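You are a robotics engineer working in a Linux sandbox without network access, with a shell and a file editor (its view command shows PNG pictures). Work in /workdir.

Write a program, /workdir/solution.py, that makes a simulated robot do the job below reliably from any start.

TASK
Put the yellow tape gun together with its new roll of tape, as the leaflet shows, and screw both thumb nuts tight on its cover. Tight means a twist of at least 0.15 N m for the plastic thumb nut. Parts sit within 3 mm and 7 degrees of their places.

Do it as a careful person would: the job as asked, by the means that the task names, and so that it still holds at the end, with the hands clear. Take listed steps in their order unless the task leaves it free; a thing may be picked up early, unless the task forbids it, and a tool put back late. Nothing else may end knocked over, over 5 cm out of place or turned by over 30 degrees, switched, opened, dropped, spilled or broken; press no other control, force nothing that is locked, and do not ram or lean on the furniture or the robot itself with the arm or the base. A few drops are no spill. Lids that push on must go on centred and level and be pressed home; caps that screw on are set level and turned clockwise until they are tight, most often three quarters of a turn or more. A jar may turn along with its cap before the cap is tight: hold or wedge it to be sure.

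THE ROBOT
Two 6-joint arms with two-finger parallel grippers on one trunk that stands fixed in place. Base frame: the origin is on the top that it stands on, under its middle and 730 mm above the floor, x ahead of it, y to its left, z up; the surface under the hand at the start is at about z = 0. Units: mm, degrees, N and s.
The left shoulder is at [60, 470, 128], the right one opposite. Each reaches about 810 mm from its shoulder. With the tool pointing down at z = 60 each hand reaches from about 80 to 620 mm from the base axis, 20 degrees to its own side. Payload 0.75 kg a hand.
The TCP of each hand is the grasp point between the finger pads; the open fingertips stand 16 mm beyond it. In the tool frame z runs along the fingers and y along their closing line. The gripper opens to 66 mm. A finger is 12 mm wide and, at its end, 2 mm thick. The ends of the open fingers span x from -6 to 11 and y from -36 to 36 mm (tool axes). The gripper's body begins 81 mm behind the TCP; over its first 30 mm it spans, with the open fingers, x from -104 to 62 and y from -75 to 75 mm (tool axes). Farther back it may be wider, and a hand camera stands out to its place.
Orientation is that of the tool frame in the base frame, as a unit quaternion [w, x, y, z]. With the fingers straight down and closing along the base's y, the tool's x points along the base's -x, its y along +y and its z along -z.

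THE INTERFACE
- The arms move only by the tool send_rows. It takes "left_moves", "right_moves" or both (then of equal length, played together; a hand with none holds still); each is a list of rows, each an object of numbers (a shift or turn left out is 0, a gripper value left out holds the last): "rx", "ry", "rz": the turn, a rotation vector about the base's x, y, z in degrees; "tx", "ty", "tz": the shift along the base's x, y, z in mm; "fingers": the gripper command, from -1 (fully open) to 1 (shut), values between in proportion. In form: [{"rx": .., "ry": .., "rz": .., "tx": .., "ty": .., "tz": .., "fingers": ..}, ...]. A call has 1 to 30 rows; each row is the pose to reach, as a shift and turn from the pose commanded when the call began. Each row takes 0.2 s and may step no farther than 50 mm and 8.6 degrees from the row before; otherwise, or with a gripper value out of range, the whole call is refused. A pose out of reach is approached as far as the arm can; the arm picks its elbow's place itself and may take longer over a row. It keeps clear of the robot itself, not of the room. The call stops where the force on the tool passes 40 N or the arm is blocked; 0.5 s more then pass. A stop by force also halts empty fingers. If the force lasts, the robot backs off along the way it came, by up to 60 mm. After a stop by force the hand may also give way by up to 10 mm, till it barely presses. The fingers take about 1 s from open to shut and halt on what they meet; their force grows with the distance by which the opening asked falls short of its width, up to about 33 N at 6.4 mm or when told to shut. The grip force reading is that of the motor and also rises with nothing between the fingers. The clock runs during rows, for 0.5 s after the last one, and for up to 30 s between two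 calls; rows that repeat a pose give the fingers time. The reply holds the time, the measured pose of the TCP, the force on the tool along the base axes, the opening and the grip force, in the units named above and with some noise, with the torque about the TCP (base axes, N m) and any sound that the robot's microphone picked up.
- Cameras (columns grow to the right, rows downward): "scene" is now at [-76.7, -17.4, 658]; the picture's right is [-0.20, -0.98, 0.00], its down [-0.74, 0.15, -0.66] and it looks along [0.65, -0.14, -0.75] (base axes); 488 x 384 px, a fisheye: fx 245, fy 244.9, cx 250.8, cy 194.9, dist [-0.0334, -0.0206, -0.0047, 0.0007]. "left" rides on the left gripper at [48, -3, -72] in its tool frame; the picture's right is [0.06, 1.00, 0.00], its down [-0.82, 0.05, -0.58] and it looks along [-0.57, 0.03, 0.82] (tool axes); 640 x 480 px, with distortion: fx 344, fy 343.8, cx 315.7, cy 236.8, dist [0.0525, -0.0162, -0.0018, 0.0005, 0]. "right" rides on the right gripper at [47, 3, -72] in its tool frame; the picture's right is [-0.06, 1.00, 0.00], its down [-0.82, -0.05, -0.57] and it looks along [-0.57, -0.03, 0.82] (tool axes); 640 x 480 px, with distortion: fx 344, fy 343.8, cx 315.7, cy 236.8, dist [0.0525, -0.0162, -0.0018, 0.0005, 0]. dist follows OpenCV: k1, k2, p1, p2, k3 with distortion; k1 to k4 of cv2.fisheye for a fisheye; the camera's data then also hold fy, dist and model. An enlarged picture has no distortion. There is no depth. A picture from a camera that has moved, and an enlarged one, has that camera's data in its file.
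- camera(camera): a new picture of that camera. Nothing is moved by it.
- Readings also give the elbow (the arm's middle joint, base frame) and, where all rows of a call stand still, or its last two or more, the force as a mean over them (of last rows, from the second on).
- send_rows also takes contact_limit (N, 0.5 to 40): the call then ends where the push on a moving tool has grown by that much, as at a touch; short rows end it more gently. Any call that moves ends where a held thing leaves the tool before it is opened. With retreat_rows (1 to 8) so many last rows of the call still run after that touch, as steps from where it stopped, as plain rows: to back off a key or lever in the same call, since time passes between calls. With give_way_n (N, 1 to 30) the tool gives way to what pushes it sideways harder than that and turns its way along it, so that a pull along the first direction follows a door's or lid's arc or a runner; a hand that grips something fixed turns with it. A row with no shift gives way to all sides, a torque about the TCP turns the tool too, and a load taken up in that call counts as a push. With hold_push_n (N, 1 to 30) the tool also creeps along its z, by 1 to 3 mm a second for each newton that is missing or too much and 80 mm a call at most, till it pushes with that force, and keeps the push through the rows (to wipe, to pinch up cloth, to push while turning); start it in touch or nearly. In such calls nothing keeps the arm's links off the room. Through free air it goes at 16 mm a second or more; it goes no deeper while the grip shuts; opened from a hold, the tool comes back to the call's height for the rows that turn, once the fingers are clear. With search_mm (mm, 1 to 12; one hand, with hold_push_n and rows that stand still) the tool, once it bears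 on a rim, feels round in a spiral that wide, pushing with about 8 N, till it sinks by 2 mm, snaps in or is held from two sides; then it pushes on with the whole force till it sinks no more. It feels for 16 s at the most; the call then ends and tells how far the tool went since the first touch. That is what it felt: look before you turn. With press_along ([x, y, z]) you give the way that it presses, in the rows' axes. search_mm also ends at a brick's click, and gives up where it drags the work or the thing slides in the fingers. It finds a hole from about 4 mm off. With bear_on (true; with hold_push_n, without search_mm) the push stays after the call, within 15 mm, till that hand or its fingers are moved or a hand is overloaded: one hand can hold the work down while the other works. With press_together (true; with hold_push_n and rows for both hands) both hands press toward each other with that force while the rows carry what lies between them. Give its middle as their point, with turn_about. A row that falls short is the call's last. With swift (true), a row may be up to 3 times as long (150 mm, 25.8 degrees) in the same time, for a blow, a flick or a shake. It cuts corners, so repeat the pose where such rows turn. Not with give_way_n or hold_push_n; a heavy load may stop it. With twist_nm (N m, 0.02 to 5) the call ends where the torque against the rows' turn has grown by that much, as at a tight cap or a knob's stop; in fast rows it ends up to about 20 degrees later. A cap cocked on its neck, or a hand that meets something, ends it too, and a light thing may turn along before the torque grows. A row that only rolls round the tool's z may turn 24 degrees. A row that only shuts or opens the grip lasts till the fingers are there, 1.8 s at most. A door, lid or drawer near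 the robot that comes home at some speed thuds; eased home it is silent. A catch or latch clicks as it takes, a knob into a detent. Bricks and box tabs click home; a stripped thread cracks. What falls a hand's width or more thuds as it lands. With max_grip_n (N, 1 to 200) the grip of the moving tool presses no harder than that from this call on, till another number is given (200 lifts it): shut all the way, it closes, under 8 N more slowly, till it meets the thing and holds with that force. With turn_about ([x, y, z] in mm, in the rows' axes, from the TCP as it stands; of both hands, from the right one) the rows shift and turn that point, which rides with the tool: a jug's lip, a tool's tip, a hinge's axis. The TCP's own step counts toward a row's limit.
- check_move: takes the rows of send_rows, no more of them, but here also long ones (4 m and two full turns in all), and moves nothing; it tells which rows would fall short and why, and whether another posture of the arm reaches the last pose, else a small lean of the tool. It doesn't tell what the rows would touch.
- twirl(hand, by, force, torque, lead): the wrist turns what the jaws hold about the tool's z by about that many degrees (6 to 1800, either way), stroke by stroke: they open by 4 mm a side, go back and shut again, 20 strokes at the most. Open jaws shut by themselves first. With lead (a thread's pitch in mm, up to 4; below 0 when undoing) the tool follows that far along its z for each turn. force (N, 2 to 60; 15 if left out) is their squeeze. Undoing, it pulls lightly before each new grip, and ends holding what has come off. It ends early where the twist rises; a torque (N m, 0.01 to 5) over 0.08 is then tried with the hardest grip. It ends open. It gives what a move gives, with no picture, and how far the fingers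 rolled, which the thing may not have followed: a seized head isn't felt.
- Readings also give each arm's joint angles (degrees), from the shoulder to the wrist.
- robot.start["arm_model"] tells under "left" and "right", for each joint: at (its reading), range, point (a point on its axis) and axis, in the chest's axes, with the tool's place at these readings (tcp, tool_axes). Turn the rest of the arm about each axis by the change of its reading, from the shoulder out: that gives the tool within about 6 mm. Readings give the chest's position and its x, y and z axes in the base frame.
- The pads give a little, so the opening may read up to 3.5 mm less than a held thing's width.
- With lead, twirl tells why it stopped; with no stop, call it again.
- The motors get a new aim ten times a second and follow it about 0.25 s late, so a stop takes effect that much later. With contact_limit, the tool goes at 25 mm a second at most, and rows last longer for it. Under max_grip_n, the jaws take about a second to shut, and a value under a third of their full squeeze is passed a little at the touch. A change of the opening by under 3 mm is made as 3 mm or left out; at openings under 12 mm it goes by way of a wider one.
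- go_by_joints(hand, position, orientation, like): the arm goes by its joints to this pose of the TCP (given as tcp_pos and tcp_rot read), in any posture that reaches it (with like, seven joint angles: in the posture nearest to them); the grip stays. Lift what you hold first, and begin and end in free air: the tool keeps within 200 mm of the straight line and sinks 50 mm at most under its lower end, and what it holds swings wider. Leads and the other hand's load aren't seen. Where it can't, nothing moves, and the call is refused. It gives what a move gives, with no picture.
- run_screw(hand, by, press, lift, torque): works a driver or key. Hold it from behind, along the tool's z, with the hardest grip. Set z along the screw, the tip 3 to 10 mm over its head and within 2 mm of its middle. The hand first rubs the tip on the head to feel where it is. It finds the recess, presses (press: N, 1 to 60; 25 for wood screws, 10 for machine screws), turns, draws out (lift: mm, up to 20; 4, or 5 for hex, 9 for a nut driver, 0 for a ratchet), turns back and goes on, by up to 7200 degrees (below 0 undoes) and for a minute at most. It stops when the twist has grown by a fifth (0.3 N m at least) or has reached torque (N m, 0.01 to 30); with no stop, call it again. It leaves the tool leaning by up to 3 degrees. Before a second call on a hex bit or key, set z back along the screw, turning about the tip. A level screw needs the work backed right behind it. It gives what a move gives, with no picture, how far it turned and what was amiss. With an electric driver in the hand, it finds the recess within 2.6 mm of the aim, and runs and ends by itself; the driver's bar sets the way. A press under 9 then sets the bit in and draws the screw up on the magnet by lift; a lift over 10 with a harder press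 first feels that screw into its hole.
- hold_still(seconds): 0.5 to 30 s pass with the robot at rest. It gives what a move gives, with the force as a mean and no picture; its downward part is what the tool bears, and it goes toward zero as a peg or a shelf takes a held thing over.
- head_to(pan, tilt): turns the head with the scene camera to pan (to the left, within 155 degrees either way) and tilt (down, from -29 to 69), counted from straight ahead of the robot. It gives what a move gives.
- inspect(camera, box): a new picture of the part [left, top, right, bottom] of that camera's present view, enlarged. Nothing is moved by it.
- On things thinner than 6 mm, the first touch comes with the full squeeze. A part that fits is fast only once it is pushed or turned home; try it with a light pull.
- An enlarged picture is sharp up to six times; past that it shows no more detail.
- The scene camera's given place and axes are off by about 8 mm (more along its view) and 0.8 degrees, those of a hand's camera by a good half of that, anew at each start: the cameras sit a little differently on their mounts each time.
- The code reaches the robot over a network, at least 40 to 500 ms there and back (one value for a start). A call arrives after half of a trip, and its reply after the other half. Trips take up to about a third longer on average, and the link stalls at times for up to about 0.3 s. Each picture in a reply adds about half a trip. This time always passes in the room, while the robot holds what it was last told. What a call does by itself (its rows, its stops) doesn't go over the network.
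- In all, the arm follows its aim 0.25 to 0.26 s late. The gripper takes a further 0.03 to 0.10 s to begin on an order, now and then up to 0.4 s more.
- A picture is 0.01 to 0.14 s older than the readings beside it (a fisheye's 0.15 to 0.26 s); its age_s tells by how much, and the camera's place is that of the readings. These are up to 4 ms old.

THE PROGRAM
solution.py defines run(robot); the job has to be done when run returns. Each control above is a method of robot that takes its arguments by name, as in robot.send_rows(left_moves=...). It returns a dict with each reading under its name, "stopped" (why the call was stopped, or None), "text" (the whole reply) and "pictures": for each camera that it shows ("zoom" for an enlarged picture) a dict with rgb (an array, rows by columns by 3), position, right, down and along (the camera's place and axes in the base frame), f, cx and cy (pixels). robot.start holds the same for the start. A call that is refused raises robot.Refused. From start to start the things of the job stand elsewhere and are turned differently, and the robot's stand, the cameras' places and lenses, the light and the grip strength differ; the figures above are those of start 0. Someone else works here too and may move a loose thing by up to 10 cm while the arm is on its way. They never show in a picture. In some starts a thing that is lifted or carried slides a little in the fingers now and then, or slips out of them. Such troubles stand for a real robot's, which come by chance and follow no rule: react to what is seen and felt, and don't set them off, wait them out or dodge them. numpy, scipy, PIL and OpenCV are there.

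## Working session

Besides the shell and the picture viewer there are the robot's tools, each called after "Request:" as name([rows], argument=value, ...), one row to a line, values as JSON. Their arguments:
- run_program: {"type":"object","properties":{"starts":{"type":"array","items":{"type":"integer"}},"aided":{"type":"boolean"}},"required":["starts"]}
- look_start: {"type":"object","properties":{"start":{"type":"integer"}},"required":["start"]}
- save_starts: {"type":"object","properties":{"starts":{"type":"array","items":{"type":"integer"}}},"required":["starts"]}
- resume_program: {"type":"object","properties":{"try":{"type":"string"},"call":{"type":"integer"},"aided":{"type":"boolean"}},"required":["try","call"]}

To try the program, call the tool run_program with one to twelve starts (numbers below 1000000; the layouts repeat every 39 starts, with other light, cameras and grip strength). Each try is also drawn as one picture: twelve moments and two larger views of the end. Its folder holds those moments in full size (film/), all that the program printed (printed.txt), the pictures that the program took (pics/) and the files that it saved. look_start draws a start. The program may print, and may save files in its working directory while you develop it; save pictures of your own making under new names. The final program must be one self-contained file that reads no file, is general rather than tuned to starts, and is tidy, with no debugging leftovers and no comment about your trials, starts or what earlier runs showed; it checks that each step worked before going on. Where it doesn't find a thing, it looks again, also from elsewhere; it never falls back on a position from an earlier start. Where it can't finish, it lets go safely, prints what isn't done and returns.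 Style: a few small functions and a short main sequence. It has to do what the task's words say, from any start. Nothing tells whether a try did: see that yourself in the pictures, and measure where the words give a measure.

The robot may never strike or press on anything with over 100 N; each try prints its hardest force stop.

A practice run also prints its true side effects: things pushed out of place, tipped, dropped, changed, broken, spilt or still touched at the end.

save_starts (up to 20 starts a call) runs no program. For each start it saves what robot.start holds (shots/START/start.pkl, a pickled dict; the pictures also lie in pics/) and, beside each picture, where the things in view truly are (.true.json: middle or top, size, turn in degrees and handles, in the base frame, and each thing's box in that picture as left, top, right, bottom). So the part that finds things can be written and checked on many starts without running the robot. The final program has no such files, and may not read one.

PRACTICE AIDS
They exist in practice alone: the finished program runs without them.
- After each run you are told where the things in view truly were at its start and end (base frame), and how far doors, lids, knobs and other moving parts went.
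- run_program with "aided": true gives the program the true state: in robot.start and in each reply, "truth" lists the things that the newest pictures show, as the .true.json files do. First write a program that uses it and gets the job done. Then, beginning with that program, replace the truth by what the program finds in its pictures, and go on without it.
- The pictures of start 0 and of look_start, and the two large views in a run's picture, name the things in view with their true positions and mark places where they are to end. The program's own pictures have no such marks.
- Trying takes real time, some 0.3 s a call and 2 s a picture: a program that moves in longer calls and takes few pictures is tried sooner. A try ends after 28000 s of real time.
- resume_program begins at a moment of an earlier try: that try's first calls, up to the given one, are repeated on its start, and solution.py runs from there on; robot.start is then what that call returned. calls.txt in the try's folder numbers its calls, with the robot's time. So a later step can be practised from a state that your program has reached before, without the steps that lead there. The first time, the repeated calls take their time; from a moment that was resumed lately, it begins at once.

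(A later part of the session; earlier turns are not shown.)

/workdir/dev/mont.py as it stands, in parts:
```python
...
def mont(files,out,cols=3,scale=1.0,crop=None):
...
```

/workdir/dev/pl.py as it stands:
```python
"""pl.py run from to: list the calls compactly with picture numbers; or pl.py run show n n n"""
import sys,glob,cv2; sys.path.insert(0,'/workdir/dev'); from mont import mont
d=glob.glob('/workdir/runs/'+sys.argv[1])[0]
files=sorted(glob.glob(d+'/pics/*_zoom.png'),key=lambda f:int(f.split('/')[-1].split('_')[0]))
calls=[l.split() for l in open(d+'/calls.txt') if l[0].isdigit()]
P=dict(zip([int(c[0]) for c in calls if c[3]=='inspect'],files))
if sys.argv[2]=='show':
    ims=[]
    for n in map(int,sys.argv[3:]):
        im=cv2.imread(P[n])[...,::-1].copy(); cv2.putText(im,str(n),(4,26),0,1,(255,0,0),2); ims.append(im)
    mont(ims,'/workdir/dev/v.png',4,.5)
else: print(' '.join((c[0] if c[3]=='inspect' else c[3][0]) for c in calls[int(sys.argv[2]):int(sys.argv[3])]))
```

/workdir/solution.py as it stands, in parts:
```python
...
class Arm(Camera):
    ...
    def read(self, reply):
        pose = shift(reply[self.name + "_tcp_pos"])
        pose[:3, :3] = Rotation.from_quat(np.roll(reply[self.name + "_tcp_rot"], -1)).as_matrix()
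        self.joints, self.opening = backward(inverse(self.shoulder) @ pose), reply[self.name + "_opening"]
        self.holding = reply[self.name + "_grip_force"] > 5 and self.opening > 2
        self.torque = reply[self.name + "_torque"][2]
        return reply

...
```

View /workdir/dev/ends.png

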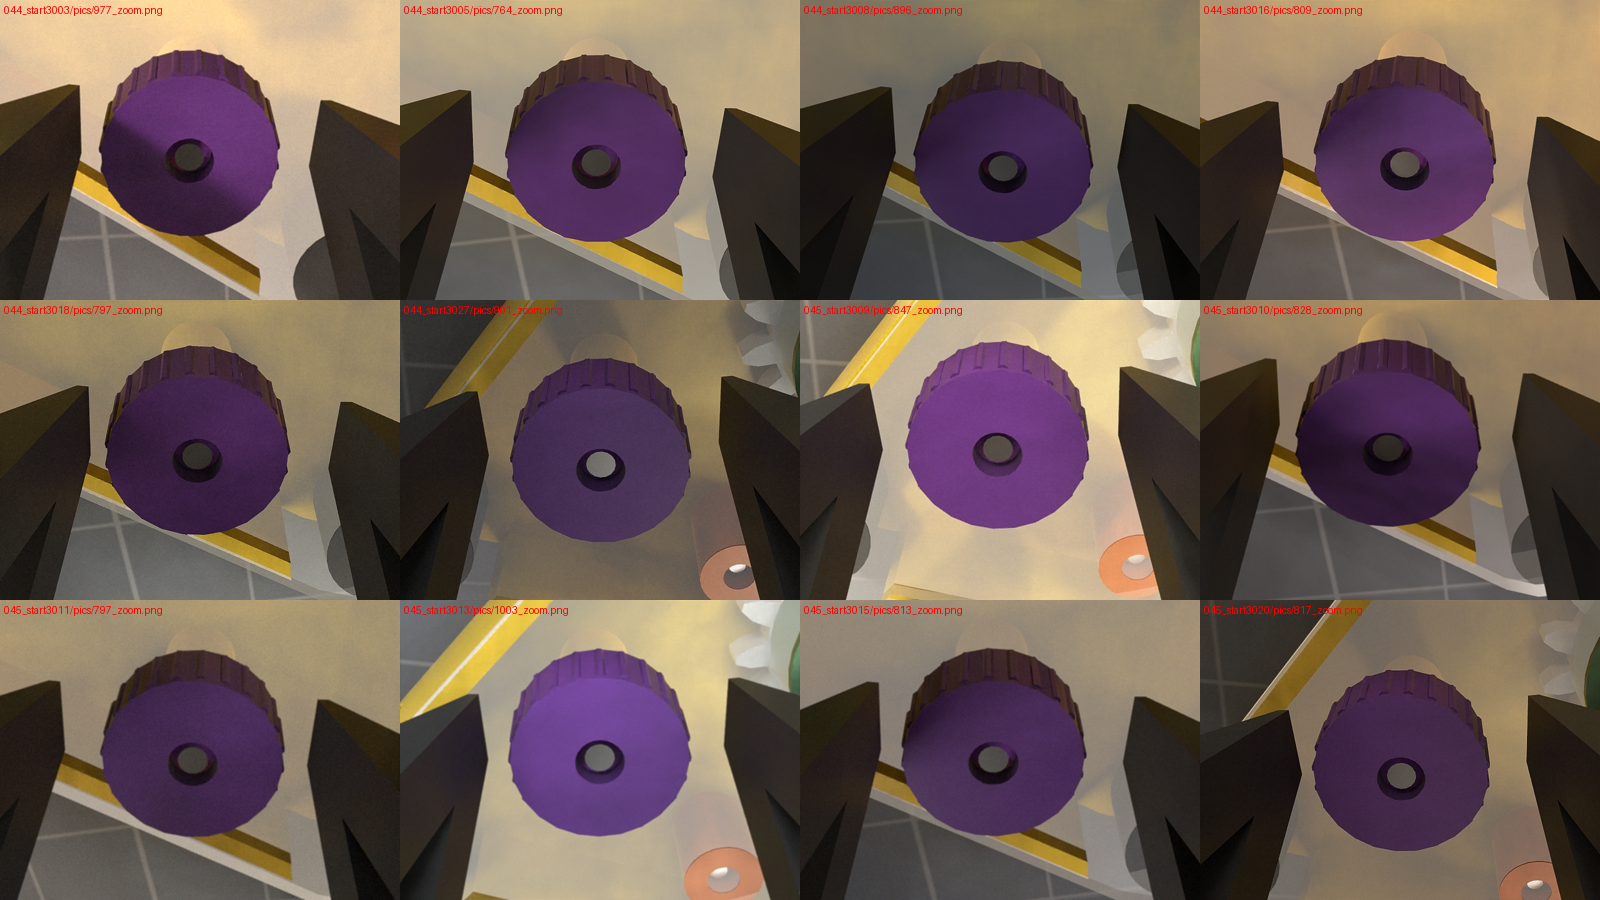

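```bash
cd /workdir && sed -n 1125,1427p solution.py
```

```text
                costs[arm, abs(tools - tools[place, grasp]).max((2, 3)) < 0.01] = HOPELESS
                break
        else:
            arm, place, grasp = visits[1]
            return Plan(arms[arm], holds[grasp], widths[grasp], places[place], place <= len(seats))
    raise Trouble(f"no hand can take the {part.name} where it lies")


# ---------------------------------------------------------------- handling

def spun_like(pose, model, period=None):
    """A pose spun about its own z, by whole periods if one is given, to be most like a model."""
    angle = twist(inverse(pose) @ model)
    return pose @ turn(Z, angle - (wrap(angle, period) if period else 0))


def see(arm, part, pose, reach):
    """Find a part near a pose with the hand's camera. Gives the match and the picture."""
    picture = arm.look(apply(pose, part.middle), part.radius + reach)
    spins = np.linspace(-12, 12, 7) if part.period else [0]
    for tilts in ([[0, 0, 0]], list(product((0, 10, -10, 20, -20), (0, 10, -10, 20, -20), [0]))):
        guesses = pose @ shift(part.middle) @ turn(np.array(tilts))[:, None] @ shift(-part.middle) @ turn(Z, spins)
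        match = locate(part, picture, guesses.reshape(-1, 4, 4), reach)
        if match.share > SURE + 0.15:
            break
    if match.share < SURE:
        raise Missed(f"the {part.name} is not where it should be")
    return match, picture


def sits(part, pose, seat):
    """Whether a part is in its seat, or a nut on its thread."""
    off = pose[:3, 3] - seat[:3, 3]
    level = angle_between(pose[:3, 2], seat[:3, 2]) < 6
    return level and length(off[:2]) < 3 and off[2] < (part.entry if part in NUTS else 2)


def approach(plan, part, pose):
    """Bring the hand near a part. Gives the part's pose as it is seen from there."""
    arm = plan.arm
    arm.travel(aloft(pose @ plan.grasp))
    arm.move(pose @ plan.grasp @ shift(-APPROACH * Z))
    arm.learn(arm.look())
    return settle(part, *see(arm, part, pose, 12))


def pick(plan, part, pose):
    """Take a part and lift it. Gives its pose in the tool's frame."""
    arm = plan.arm
    goal = spun_like(pose, arm.pose @ inverse(plan.grasp), None if part.grip.round else 180) @ plan.grasp
    arm.fingers(plan.width + SLACK)
    arm.move(goal @ shift(-16 * Z))
    arm.arrive(goal)
    held = inverse(arm.pose) @ pose
    arm.fingers(0, max_grip_n=GRIP)
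    if not -4 < arm.opening - plan.width < 2.5:
        raise Trouble(f"the fingers did not close on the {part.name}")
    arm.move(shift(APPROACH * Z) @ arm.pose, 12)
    arm.move(aloft(arm.pose))
    return shift(-apply(held, part.middle)[1] * Y) @ held


def in_hand(arm, part, held):
    """Measure how a part sits in the fingers."""
    match, picture = see(arm, part, arm.pose @ held, 8)
    shape = part.rim if part is COVER else part
    unmoved = fit(shape, arm.pose @ held, [picture], [0.7, 0.7, 0.5, 1, 1, 3], (1.6, 1.2, 1.0, 1.0))
    return inverse(arm.pose) @ (unmoved if unmoved.share > match.share - 0.05 else match).pose


def let_go(arm, width):
    arm.fingers(width + 4)
    arm.move(shift(30 * Z) @ arm.pose, 8)
    arm.fingers(WIDE_OPEN)


def put_down(plan, part, held):
    arm = plan.arm
    arm.travel(aloft(plan.target @ plan.grasp), 25)
    held = in_hand(arm, part, held)
    goal = spun_like(plan.target, arm.pose @ held) @ inverse(held)
    arm.move(shift(15 * Z) @ goal, 15)
    arm.move(goal, 4)
    let_go(arm, plan.width + 4)


def meshed(gear, seat, mate, mate_pose):
    """A gear's seat, spun so that a gap faces the tooth of its mate."""
    toward = heading(seat[:3, 3] - mate_pose[:3, 3])
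    tooth = toward + 180 + ((toward - heading(mate_pose[:3, 0])) / mate.period - 0.5) * gear.period
    return shift(seat[:3, 3]) @ turn(Z, tooth)


def thread_on(arm, part, held, seat):
    """Bring a held part's hole over its pin and dip it till it has taken. Gives its pose in the tool's frame."""
    depth, enough = (3.0, 1.0) if part in NUTS else (6.0, 3.3)
    for attempt in range(7):
        held = in_hand(arm, part, held)
        mouth = shift(part.entry * Z) @ spun_like(seat, arm.pose @ held, part.period)
        arm.move(shift(4.5 * Z) @ mouth @ inverse(held), 12)
        arm.steer(held, shift(0.25 * attempt * turn(Z, 137 * attempt)[:3, 0]) @ mouth, 0.45)
        for push in (0, 1.5):
            arm.dip(held, mouth[2, 3] - depth - push)
            held = in_hand(arm, part, held)
            off = gap(mouth, arm.pose @ held)
            if off[2] < -enough and length(off[:2]) < 3 and length(off[3:5]) < 6:
                return held
        arm.move(shift((5 - off[2]) * Z) @ arm.pose, 8)
    raise Trouble(f"the {part.name} does not go onto its pin")


def lower(arm, part, held, seat):
    """Slide a part down its pin, wiggling it where it catches."""
    goal = spun_like(seat, arm.pose @ held, part.period)
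    for push, wiggle in enumerate((0, 0, 5, -5, 11, -11)):
        arm.move(shift(-(0.5 + 0.5 * push) * Z) @ goal @ turn(Z, wiggle * part.grip.round) @ inverse(held), 4)
        if (arm.pose @ held)[2, 3] < seat[2, 3] + 1.5:
            return


def tighten(arm, nut, seat, pose):
    """Run a nut down its stud in strokes, the last of them step by step, till the wrist feels it tight."""
    poise = turn(Z, arm.outward(seat[:3, 3]) + STROKE / 2) @ DOWN @ shift([-0.7, 0, -18.7])
    width, felt = 2 * nut.grip.half[0], [0]
    arm.move(aloft(shift(seat[:3, 3]) @ poise))
    for _ in range(14):
        arm.fingers(width + 9)
        arm.roll(-STROKE / 2 - arm.joints[5])
        arm.rest()
        pose = shift(see(arm, nut, pose, 8)[0].pose[:3, 3])
        arm.arrive(pose @ poise)
        free = min(STROKE, 360 * (pose[2, 3] - seat[2, 3] - 1.5) / THREAD)
        arm.fingers(0, max_grip_n=13 if free > 90 else 200)
        if pose[2, 3] > seat[2, 3] + 7:
            arm.dip(np.eye(4), arm.pose[2, 3] - 3)
        if free > 90:
            arm.roll(free)
            continue
        while arm.joints[5] < STROKE / 2 and length(gap(pose, arm.pose)[:2]) < 3.5:
            arm.roll(4 if felt[-1] > 0.1 else 13)
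            felt.append(arm.torque)
            if felt[-1] >= TIGHT and felt[-2] >= 0.75 * TIGHT:
                print(f"The twist on a thumb nut rose from {np.percentile(felt, 25):.2f} to {felt[-1]:.2f} N m.")
                return let_go(arm, width + 5)
    raise Stuck("a thumb nut does not get tight")


# ---------------------------------------------------------------- the job

class Job:
    """The robot at work, and what it knows about the gun."""

    def __init__(self, robot):
        self.arms = [Arm(robot, name) for name in ("left", "right")]
        self.head = Head(robot)
        for arm in self.arms:
            arm.calibrate(self.head.base)
            arm.park()
        stands = [post((0, 0), 55, 12), post((0, 0), 25, 250)]
        stands += [post((60, y), radius, top) for y in (470, -470) for radius, top in ((105, 12), (72, 250))]
        self.surroundings = [*LEAFLET, *(apply(self.head.base, corners) for corners in stands)]
        self.body = np.eye(4)  # how the gun's body lies in its nest
        self.seated = {}       # the poses of the parts that are in it
        self.misses = []       # the places where a hand has reached for the next part in vain
        self.upturned = False  # whether that part lies upside down

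    def loose_parts(self):
        """The poses of the loose parts that the head sees."""
        self.head.follow_board()
        for arm in self.arms:
            arm.base = self.head.base
        survey = Survey(self.head, [*GUN, *self.surroundings, *pieces(self.seated)])
        loose = sorted((part for part in PARTS if part not in self.seated), key=lambda part: -length(part.colour[:2]))
        poses = {part: survey.find(part, self.misses) for part in loose}
        nuts = [nut for nut in NUTS if nut in poses]
        poses.update(zip(nuts, sorted(map(poses.get, nuts), key=lambda pose: -np.inf if pose is None else pose[1, 3])))
        return {part: pose for part, pose in poses.items() if pose is not None}

    def search(self, part, loose):
        """Look for a part with the hands' cameras, in the gun and then round it, leaving out the other loose ones."""
        known = loose | {nut: self.seated[nut] for nut in NUTS if nut in self.seated}
        hidden = pieces({other: pose for other, pose in known.items() if other is not part})
        spots = [BODY_MIDDLE, *at_height(list(product((-170, 80), (0, -250, 250))), 0)]
        for spot, arm in product(spots, self.arms):
            view = arm.viewpoint(spot)
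            if arm.strain(view) < HOPELESS and arm.reaches(view[None]):
                try:
                    arm.move(view)
                    pose = Survey(arm, hidden).find(part, self.misses, fallen=True)
                finally:
                    arm.park()
                if pose is not None:
                    return {part: pose}
        return {}

    def find_seat(self, arm, part):
        """Where a part's seat is as reckoned by an arm that hovers over it."""
        picture = arm.look()
        arm.learn(picture)
        match = find_body(picture, self.body)
        if match.share > 0.5 and COVER not in self.seated:
            self.body = match.pose
        seat = self.body @ part.seat
        if part in NUTS and part not in self.seated:
            stud = locate(Stud(), picture, seat[None], 4.5)
            seat = stud.pose if stud.share > 0.32 else seat
        seat = arm.camera_pose @ inverse(picture.pose) @ seat
        mate = {IDLER: LARGE_GEAR, SMALL_GEAR: IDLER}.get(part)
        return meshed(part, seat, mate, self.seated[mate]) if mate else seat

    def fit_in(self, plan, part, held):
        """Put a held part onto its pin, and see that it sits."""
        arm, hover = plan.arm, shift((70 - plan.target[2, 3]) * Z) @ plan.target @ plan.grasp
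        if part in NUTS:  # stop short, so that the camera sees past the nut
            hover = shift(-30 * unit(hover[:3, 0] * [1, 1, 0])) @ hover
        arm.travel(hover, 25)
        seat = self.find_seat(arm, part)
        held = thread_on(arm, part, held, seat)
        if part not in NUTS:
            lower(arm, part, held, seat)
        left_at = arm.pose @ held
        let_go(arm, plan.width)
        pose = see(arm, part, left_at, 6)[0].pose
        if not sits(part, pose, seat):
            raise Trouble(f"the {part.name} does not sit in its place")
        if part in NUTS and pose[2, 3] < seat[2, 3] + 3:
            self.upturned = True
            raise Trouble("a thumb nut slid down its stud without taking the thread")
        self.seated[part] = pose

    def bring(self, part, attempt):
        """Take a part to its seat, or at least nearer to it."""
        loose = self.loose_parts()
        if part not in loose or len(self.misses) % 3 == 2:
            loose.update(self.search(part, loose))
        if part not in loose:
            raise Stuck(f"the {part.name} is nowhere in sight")
        pose, seat = loose.pop(part), self.body @ (part.flipped(part.seat) if self.upturned else part.seat)
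        self.misses.append(pose[:3, 3])
        gun = [apply(self.body, corners) for corners in GUN]
        relief = Relief([BOARD_CORNERS, *gun, *self.surroundings, *pieces(self.seated), *pieces(loose)])
        plan = plan_move(self.arms, relief, part, pose, seat, attempt)
        try:
            pose = approach(plan, part, pose)
            held = None if sits(part, pose, seat) else pick(plan, part, pose)
            self.misses, self.upturned = [], False
            if held is None:
                self.seated[part] = pose
            elif plan.final:
                self.fit_in(plan, part, held)
            else:
                put_down(plan, part, held)
        finally:
            withdraw(plan.arm, pose @ plan.grasp)

    def screw_down(self, nut):
        over = {arm: aloft(nut.seat @ turn(Z, arm.outward(nut.seat[:3, 3])) @ DOWN) for arm in self.arms}
        arm = min(over, key=lambda arm: arm.strain(over[arm]))
        try:
            arm.move(over[arm])
            tighten(arm, nut, self.find_seat(arm, nut), self.seated[nut])
        except Missed:
            del self.seated[nut]
            raise
        finally:
            withdraw(arm)

    def install(self, part):
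        """Work at a part till it is in its place and, if it is a nut, tight."""
        for attempt in range(12):
            try:
                if part not in self.seated:
                    self.bring(part, attempt)
                if part in self.seated:
                    return self.screw_down(part) if part in NUTS else None
            except Trouble as trouble:
                print(f"Trying again: {trouble}.")
        raise Stuck(f"too many tries with the {part.name}")


def withdraw(arm, source=None):
    """Free a hand and park it. What it still holds goes back to the tool pose that it was taken from."""
    with suppress(Trouble):
        if arm.holding and source is not None and length(gap(arm.pose, source)[:3]) > 10:
            for pose in (raised(arm.pose), aloft(source), shift(20 * Z) @ source, shift(2 * Z) @ source):
                arm.move(pose, 15)
    with suppress(Trouble):
        if arm.opening < WIDE_OPEN - 2:
            let_go(arm, arm.opening + 2)
        arm.move(shift(40 * Z) @ aloft(arm.pose))
    arm.park()


def run(robot):
    to_do = list(PARTS)
    try:
        job = Job(robot)
        while to_do:
            job.install(to_do[0])
            to_do.pop(0)
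        print("The tape gun is put together and both thumb nuts are tight.")
    except (Stuck, Trouble, robot.Refused) as trouble:
        print(f"Stopped: {trouble}. Not yet fast in the gun:", ", ".join(part.name for part in to_do))
```

```bash
cd /workdir && head -3 runs/044_start3003/calls.txt | cut -c1-200; wc -l runs/044_start3003/calls.txt; python3 dev/pl.py 044_start3003 480 960; echo; python3 dev/pl.py 045_start3020 0 130; grep -il "thud\|left the\|slid" runs/044_*/calls.txt runs/045_*/calls.txt
```

```text
1 2.4 s go_by_joints
2 3.9 s go_by_joints
3 5.3 s head_to
938 runs/044_start3003/calls.txt
s s s s s g 487 488 s s s s s 494 s 496 s 498 s s s 502 s 504 s s s s 509 s g 512 513 514 515 516 517 518 519 520 521 522 523 524 525 c s 528 529 530 531 532 533 534 535 536 g c s 540 541 542 543 544 545 546 547 548 g c s 552 553 554 555 556 557 558 559 560 g c s 564 565 566 567 568 569 570 571 572 g c s 576 577 578 579 580 581 582 583 584 g c s 588 589 590 591 g c c s s g s 599 600 s g 603 604 605 606 607 608 609 610 c c s s g s 617 618 s s s s s s s s s s g 630 631 s s s s s s 638 s s s 642 s g s 646 s s s s g 652 s s s s s g 659 s s s s s s g 667 s s s s s g 674 s s s s s s g 682 s s s s s g 689 s s s s s g 696 s s s s s g 703 s s s s s s s s s s s s s s s s s s s s s s s s s s s g 732 s s s s s s s s s s s s s s s s s s s s s s s s s s s s g 762 763 764 765 766 767 768 c c s s g s 775 776 s s s s s s s s g 786 787 s s s s s 793 s 795 s s s 799 s g s 803 s s s s g 809 s s s s s s g 817 s s s s s g 824 s s s s s g 831 s s s s s s s s s s g 843 s s s s s g 850 s s s s s g 857 s s s s s s s s s s s s s s s s s s s s s s s s s s g 885 s s s s s s s s s s s s s s s s s s s s s s s s s s s s s g 916 s s s s s s s s s s s s s s s s s s s s s g

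g g h h c 6 7 8 9 s s 12 s 14 s 16 s 18 s 20 s 22 s 24 s 26 g s s 30 s 32 s 34 s 36 s 38 s 40 s 42 s 44 g 46 47 48 49 50 51 52 53 54 55 56 57 58 59 60 61 62 63 64 c c s g s 70 71 s g 74 75 76 77 78 79 80 81 82 83 84 85 86 87 88 89 90 91 92 c c s g s 98 99 s s s s s s s g 108 109 s s 112 s s s s 117 s g 120 121 122 123 124 125 126 127 128 129 130
```

```bash
cd /workdir && python3 dev/pl.py 044_start3003 380 520; python3 dev/pl.py 044_start3003 show 487 488 494 498 504 509 599 600 617 618 630 631; cp dev/v.png dev/v_cover.png; python3 dev/pl.py 045_start3020 show 70 71 98 99; cp dev/v.png dev/v_miss.png
```

```text
s s s s s s s s s s g 392 393 s s s s s 399 s s s s 404 s g 407 408 409 410 411 412 413 414 415 c c s g s 421 422 s s s s s s s s g 432 433 s s s 437 s s s s 442 s g 445 446 447 448 449 450 451 452 453 454 455 456 457 458 c s 461 462 463 464 465 466 467 468 469 g c c s s g s 477 478 s s s s s s s g 487 488 s s s s s 494 s 496 s 498 s s s 502 s 504 s s s s 509 s g 512 513 514 515 516 517 518 519 520
```

View /workdir/dev/v_cover.png

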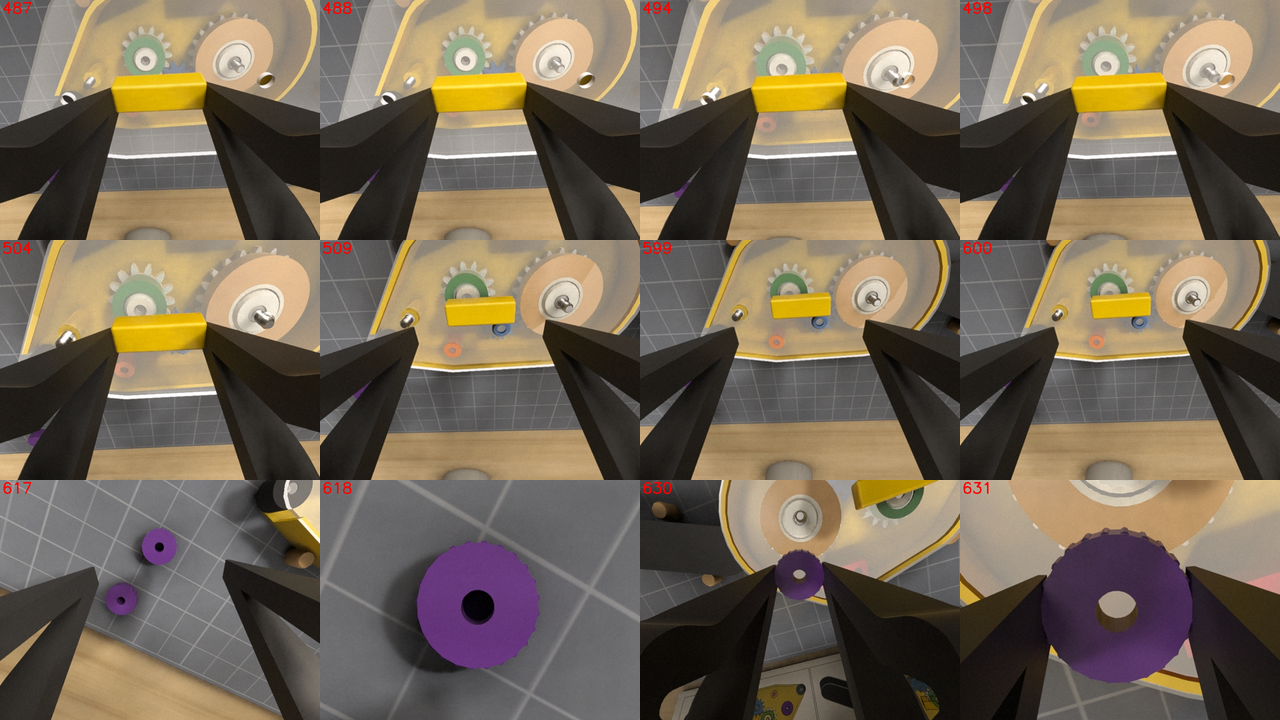

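View /workdir/dev/v_miss.png

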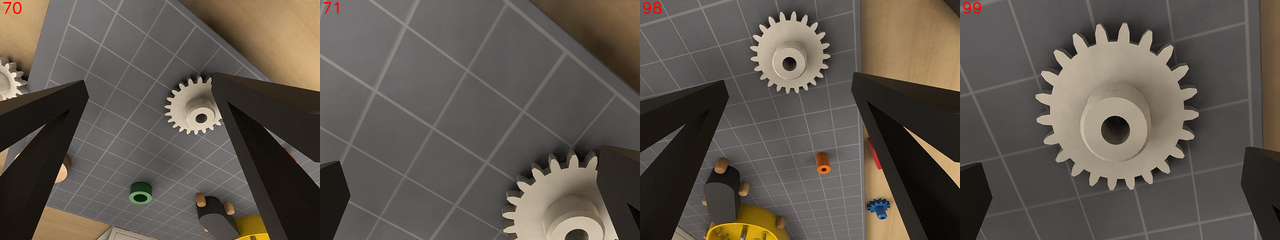

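```bash
cd /workdir && python3 dev/pl.py 044_start3003 show 392 404 421 432 437 442 477 478; cp dev/v.png dev/v_cover.png
python3 - <<'E'
import glob,re,cv2,sys
sys.path.insert(0,'dev'); from mont import mont
ims=[]
for d in sorted(glob.glob('runs/044_*')+glob.glob('runs/045_*')):
    files=sorted(glob.glob(d+'/pics/*_zoom.png'),key=lambda f:int(f.split('/')[-1].split('_')[0]))
    calls=[l.split() for l in open(d+'/calls.txt') if l[0].isdigit()]
    P=dict(zip([int(c[0]) for c in calls if c[3]=='inspect'],files))
    s=''.join(c[3][0] for c in calls)
    hits=[m.start(1)+1 for m in re.finditer(r'c+s+gs(ii)s{1,2}g',s)]
    print(d,hits,'approaches',len(re.findall(r'c+s+gsii',s)))
    if '3020' in d: continue
    for n in hits:
        for k in (n,n+1):
            im=cv2.imread(P[k])[...,::-1].copy(); cv2.putText(im,d[-4:]+' '+str(k),(4,26),0,1,(255,0,0),2); ims.append(im)
mont(ims,'dev/v_miss.png',4,.5)
E
```

```text
runs/044_start3003 [599] approaches 13
runs/044_start3005 [] approaches 11
runs/044_start3008 [] approaches 13
runs/044_start3016 [] approaches 11
runs/044_start3018 [337] approaches 12
runs/044_start3027 [] approaches 13
runs/045_start3009 [163] approaches 13
runs/045_start3010 [114] approaches 12
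runs/045_start3011 [] approaches 11
runs/045_start3013 [166] approaches 16
runs/045_start3015 [] approaches 11
runs/045_start3020 [70] approaches 12
```

View /workdir/dev/v_cover.png

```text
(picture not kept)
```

View /workdir/dev/v_miss.png

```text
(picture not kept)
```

```bash
cd /workdir && for d in runs/044_* runs/045_*; do cmp solution.py $d/solution.py || echo "differs: $d"; done; python3 -c "import ast;ast.parse(open('solution.py').read());print('parses')"; grep -n "^import\|^from" solution.py; echo "-- file access / aids / leftovers:"; grep -niE "\bopen\(|imwrite|imread|pickle|np\.(load|save)|truth|debug|todo|trial|start [0-9]" solution.py; echo "-- prints:"; grep -n "print(" solution.py
```

```text
parses
8:from contextlib import suppress
9:from dataclasses import dataclass
10:from itertools import product
12:import cv2
13:import numpy as np
14:from scipy.ndimage import gaussian_filter1d, median_filter
15:from scipy.optimize import least_squares
16:from scipy.spatial.transform import Rotation
-- file access / aids / leftovers:
-- prints:
1267:                print(f"The twist on a thumb nut rose from {np.percentile(felt, 25):.2f} to {felt[-1]:.2f} N m.")
1401:                print(f"Trying again: {trouble}.")
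1425:        print("The tape gun is put together and both thumb nuts are tight.")
1427:        print(f"Stopped: {trouble}. Not yet fast in the gun:", ", ".join(part.name for part in to_do))
```

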